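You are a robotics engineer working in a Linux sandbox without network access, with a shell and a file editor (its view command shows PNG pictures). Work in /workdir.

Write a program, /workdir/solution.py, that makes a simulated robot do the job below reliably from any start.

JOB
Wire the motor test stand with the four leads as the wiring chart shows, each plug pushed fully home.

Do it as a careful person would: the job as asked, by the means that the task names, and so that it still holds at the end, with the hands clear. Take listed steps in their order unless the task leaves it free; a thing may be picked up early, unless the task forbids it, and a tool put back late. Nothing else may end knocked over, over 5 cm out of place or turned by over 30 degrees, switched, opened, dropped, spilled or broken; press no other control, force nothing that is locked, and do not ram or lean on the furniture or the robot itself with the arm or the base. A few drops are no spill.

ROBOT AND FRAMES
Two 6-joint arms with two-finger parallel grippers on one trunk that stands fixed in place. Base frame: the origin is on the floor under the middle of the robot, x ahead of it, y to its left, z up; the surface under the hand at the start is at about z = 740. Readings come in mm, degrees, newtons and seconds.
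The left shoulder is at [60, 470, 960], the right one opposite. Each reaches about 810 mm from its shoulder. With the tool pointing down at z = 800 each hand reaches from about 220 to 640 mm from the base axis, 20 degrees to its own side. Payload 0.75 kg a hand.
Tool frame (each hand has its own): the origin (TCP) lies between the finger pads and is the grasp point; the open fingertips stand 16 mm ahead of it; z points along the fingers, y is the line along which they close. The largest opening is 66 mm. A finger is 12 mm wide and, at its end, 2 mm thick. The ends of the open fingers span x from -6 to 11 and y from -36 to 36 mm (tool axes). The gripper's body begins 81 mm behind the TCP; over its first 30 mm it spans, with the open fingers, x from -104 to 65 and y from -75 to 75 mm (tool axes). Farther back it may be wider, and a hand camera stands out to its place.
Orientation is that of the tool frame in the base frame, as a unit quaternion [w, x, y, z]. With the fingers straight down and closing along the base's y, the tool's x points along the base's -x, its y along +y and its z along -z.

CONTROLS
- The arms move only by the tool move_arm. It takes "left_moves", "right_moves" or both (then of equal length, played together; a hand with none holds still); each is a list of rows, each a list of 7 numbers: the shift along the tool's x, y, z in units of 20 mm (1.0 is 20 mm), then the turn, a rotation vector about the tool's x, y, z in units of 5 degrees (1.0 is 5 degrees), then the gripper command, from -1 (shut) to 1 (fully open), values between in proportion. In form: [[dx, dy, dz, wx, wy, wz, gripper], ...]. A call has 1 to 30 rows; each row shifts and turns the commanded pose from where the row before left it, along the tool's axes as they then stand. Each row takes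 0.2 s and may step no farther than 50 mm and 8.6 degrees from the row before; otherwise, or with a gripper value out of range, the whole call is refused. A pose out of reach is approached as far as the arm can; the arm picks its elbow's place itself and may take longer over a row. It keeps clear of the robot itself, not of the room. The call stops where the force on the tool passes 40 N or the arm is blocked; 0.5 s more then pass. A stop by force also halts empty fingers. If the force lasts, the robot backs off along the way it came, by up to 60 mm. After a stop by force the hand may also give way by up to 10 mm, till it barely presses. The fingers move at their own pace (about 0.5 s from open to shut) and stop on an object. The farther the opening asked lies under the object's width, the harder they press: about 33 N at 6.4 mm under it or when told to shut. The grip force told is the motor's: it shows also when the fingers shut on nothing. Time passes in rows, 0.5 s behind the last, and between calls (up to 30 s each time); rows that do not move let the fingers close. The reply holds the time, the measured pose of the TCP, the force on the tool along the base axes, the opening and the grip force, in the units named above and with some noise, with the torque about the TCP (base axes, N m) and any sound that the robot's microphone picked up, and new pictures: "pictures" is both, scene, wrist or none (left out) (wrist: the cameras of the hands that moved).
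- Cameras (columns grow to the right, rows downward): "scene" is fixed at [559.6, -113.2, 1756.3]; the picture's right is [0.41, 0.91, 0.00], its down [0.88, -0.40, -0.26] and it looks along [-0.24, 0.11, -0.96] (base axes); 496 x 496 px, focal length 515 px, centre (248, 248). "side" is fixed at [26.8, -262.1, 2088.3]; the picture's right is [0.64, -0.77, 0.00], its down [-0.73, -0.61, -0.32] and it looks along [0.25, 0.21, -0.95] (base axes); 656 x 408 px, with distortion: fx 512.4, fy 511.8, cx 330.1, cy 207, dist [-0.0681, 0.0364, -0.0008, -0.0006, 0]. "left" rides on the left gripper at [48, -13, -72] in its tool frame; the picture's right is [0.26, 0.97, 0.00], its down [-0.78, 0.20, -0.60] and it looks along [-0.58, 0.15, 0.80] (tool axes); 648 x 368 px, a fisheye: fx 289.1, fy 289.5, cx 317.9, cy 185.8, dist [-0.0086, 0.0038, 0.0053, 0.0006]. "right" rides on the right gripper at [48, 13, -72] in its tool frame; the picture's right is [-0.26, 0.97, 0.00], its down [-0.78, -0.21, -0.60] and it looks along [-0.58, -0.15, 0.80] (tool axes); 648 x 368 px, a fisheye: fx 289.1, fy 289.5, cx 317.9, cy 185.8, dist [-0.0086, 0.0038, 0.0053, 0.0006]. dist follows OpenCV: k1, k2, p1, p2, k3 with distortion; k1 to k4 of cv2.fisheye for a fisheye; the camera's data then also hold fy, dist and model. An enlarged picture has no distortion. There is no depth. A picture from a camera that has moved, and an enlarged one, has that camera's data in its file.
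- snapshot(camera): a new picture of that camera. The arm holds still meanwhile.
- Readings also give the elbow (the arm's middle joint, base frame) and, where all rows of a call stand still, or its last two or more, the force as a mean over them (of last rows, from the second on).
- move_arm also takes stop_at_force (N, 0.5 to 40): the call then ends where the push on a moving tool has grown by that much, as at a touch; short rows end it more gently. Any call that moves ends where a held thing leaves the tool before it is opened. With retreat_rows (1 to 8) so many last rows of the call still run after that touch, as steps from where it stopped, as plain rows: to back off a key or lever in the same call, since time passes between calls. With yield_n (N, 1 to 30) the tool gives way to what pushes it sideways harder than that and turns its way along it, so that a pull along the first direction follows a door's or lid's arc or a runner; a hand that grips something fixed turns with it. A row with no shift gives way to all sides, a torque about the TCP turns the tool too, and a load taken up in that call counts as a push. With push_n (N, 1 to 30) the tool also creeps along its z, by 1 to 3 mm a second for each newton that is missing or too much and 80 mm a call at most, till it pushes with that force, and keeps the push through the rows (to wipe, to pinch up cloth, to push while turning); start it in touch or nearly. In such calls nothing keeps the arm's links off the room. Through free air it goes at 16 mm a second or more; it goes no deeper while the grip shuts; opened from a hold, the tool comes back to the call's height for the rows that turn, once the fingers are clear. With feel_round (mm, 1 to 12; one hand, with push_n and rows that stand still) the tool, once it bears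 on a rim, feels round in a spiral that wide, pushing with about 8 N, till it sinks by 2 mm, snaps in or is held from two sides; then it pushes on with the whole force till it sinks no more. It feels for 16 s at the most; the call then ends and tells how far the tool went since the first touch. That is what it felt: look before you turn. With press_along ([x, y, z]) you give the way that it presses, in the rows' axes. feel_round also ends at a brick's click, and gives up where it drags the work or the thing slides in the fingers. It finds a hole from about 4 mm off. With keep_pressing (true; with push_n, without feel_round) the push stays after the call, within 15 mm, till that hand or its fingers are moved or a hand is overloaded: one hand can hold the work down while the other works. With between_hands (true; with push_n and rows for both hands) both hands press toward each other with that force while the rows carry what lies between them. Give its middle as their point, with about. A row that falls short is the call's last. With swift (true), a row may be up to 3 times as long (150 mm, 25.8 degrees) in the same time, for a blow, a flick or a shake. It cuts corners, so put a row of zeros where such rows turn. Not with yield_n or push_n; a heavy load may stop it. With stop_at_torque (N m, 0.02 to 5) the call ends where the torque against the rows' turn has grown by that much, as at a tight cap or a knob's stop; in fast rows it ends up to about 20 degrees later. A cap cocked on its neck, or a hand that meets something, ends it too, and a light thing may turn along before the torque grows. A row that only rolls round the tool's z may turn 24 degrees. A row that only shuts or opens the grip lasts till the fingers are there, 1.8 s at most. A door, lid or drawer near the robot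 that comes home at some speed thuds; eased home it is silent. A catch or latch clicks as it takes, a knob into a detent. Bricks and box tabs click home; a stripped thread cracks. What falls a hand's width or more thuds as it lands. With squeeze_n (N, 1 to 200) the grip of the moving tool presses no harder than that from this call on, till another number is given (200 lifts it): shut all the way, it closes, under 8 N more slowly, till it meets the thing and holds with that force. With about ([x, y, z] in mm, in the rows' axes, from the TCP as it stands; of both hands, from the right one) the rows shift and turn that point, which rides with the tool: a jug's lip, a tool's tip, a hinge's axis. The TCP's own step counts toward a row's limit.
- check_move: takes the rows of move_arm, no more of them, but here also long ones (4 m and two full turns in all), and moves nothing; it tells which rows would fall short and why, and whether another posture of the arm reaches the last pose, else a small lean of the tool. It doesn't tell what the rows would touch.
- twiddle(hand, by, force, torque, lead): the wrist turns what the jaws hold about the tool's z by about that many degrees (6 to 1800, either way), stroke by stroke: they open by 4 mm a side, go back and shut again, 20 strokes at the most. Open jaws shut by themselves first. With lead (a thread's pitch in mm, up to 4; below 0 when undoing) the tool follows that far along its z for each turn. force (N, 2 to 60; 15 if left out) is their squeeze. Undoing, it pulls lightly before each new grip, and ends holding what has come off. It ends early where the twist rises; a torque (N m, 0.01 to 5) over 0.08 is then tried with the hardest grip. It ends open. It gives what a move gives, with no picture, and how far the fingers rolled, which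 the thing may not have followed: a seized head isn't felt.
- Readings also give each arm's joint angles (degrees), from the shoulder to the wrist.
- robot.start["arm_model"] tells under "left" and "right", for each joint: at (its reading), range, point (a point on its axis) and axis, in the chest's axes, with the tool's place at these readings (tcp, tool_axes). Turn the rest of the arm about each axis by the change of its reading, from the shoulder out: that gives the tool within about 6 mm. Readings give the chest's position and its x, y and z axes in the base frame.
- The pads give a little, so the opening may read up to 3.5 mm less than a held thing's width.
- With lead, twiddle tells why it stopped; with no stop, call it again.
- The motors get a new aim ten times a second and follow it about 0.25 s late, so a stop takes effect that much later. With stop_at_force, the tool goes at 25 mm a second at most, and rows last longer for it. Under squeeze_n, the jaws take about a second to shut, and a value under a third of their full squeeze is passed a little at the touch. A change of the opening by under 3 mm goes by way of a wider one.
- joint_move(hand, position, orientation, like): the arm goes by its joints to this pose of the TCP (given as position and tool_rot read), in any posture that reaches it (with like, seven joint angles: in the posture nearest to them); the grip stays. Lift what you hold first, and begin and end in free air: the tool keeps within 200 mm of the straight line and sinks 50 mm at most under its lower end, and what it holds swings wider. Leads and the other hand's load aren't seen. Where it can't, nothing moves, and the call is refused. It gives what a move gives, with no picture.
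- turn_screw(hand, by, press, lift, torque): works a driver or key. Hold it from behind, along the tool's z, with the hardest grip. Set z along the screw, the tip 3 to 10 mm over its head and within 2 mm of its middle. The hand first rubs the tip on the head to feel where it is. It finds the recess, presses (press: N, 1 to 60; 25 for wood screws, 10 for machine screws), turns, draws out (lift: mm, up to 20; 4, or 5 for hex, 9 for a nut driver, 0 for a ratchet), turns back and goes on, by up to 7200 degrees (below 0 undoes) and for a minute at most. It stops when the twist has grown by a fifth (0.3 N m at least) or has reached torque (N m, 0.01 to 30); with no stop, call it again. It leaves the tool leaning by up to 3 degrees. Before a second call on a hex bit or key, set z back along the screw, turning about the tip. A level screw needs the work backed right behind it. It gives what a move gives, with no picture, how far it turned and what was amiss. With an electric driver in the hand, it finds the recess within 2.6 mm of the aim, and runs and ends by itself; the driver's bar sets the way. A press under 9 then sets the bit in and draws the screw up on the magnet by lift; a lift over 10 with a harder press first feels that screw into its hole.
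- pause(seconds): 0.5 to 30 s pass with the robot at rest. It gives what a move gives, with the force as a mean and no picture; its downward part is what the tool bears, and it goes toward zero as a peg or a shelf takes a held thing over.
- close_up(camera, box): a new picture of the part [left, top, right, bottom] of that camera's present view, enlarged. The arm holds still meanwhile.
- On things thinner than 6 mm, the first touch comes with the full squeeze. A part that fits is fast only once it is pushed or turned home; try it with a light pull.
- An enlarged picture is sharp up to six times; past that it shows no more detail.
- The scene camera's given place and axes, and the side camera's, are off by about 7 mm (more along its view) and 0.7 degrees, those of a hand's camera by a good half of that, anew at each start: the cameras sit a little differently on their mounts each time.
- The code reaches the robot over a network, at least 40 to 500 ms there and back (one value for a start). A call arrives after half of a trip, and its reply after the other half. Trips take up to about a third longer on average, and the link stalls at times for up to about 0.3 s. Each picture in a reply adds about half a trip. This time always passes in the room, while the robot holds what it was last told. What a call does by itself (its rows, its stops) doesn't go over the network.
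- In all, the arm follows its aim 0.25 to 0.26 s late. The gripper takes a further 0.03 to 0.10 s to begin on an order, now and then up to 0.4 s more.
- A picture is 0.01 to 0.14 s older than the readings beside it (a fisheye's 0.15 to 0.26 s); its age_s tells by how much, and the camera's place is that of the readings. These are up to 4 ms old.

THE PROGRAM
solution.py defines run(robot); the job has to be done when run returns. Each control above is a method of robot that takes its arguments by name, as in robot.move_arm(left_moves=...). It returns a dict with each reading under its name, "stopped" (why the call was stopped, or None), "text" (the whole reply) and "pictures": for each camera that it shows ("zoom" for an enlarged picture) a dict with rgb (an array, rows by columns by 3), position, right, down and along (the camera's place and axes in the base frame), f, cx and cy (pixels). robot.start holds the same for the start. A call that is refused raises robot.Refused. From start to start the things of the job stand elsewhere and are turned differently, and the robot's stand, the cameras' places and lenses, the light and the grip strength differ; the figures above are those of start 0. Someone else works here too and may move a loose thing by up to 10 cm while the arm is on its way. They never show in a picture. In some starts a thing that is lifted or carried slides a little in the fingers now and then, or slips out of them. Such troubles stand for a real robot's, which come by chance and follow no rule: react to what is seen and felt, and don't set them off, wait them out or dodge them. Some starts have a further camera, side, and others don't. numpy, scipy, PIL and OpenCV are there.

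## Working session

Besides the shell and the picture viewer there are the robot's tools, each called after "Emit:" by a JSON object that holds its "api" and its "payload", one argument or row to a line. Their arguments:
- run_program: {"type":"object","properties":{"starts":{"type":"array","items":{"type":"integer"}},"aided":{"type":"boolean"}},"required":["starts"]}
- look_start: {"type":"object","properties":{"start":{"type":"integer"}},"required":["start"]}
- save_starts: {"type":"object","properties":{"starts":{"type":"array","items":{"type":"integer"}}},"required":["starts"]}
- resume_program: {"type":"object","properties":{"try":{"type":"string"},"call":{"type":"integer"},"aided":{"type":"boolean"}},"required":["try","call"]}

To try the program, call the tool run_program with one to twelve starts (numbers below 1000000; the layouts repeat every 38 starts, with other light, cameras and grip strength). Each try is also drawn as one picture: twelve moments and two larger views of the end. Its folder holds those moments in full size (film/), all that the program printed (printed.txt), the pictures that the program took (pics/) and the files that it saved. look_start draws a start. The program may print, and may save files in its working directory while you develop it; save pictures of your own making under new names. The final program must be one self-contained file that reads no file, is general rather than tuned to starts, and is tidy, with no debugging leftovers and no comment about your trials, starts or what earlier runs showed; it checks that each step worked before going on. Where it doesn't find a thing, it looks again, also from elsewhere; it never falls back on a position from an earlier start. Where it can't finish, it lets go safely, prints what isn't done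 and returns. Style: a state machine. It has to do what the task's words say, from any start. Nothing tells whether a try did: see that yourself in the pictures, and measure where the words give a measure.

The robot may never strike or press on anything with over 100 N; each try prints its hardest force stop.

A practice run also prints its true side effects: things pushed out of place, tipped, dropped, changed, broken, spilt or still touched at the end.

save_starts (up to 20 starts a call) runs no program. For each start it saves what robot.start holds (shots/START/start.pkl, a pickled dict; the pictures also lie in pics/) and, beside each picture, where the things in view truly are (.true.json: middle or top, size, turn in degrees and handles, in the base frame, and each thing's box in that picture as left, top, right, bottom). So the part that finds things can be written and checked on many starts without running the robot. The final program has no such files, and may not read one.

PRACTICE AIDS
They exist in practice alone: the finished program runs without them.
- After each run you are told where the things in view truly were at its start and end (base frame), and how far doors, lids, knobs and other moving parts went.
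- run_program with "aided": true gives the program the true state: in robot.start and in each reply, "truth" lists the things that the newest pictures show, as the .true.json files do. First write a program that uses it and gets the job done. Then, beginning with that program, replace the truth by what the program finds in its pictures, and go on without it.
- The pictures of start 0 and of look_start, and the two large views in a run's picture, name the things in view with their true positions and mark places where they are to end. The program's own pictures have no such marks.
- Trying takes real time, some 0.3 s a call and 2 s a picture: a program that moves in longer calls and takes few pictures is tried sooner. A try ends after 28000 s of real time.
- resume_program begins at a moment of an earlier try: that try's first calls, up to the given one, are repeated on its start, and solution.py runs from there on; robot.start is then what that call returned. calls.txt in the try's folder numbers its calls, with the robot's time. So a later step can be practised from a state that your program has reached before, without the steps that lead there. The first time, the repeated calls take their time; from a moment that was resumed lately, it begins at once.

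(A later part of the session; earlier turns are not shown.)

View /workdir/v/end.png

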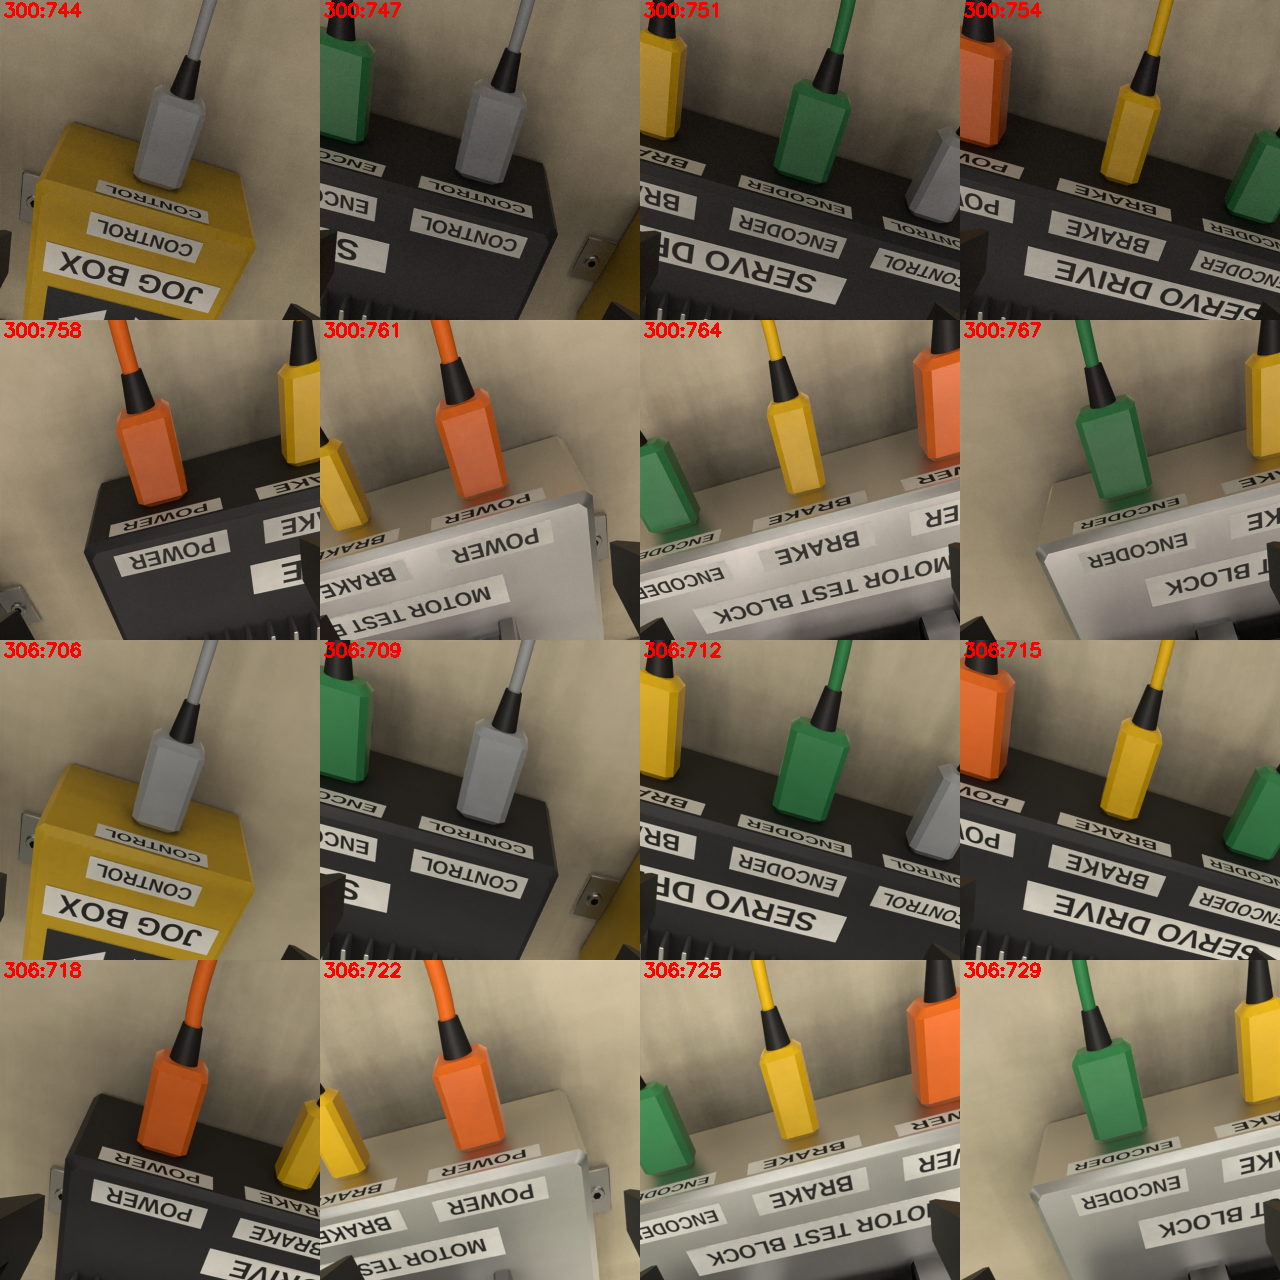

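View /workdir/runs/059_start300/film.png

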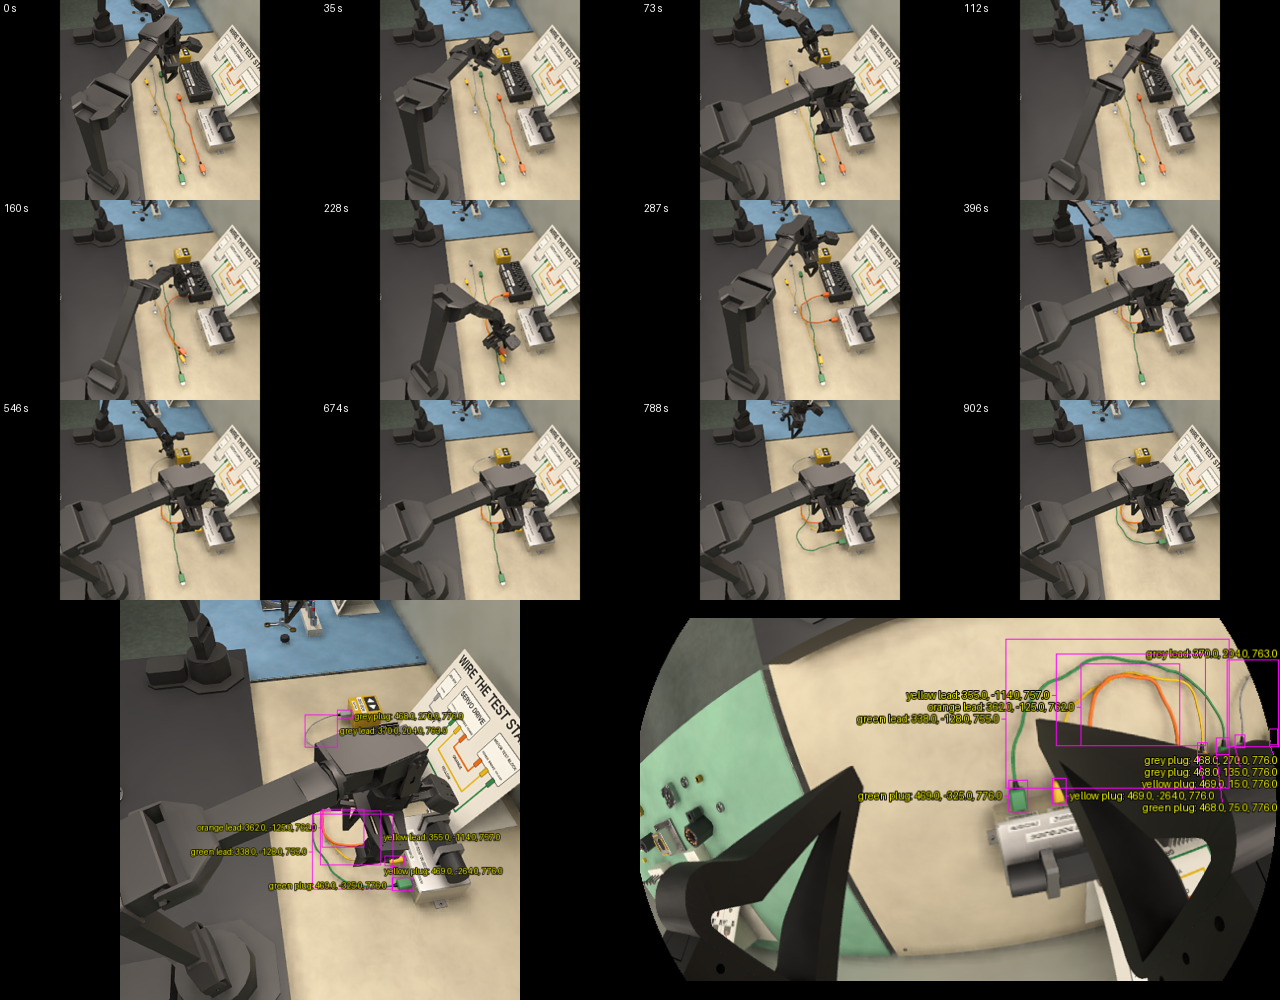

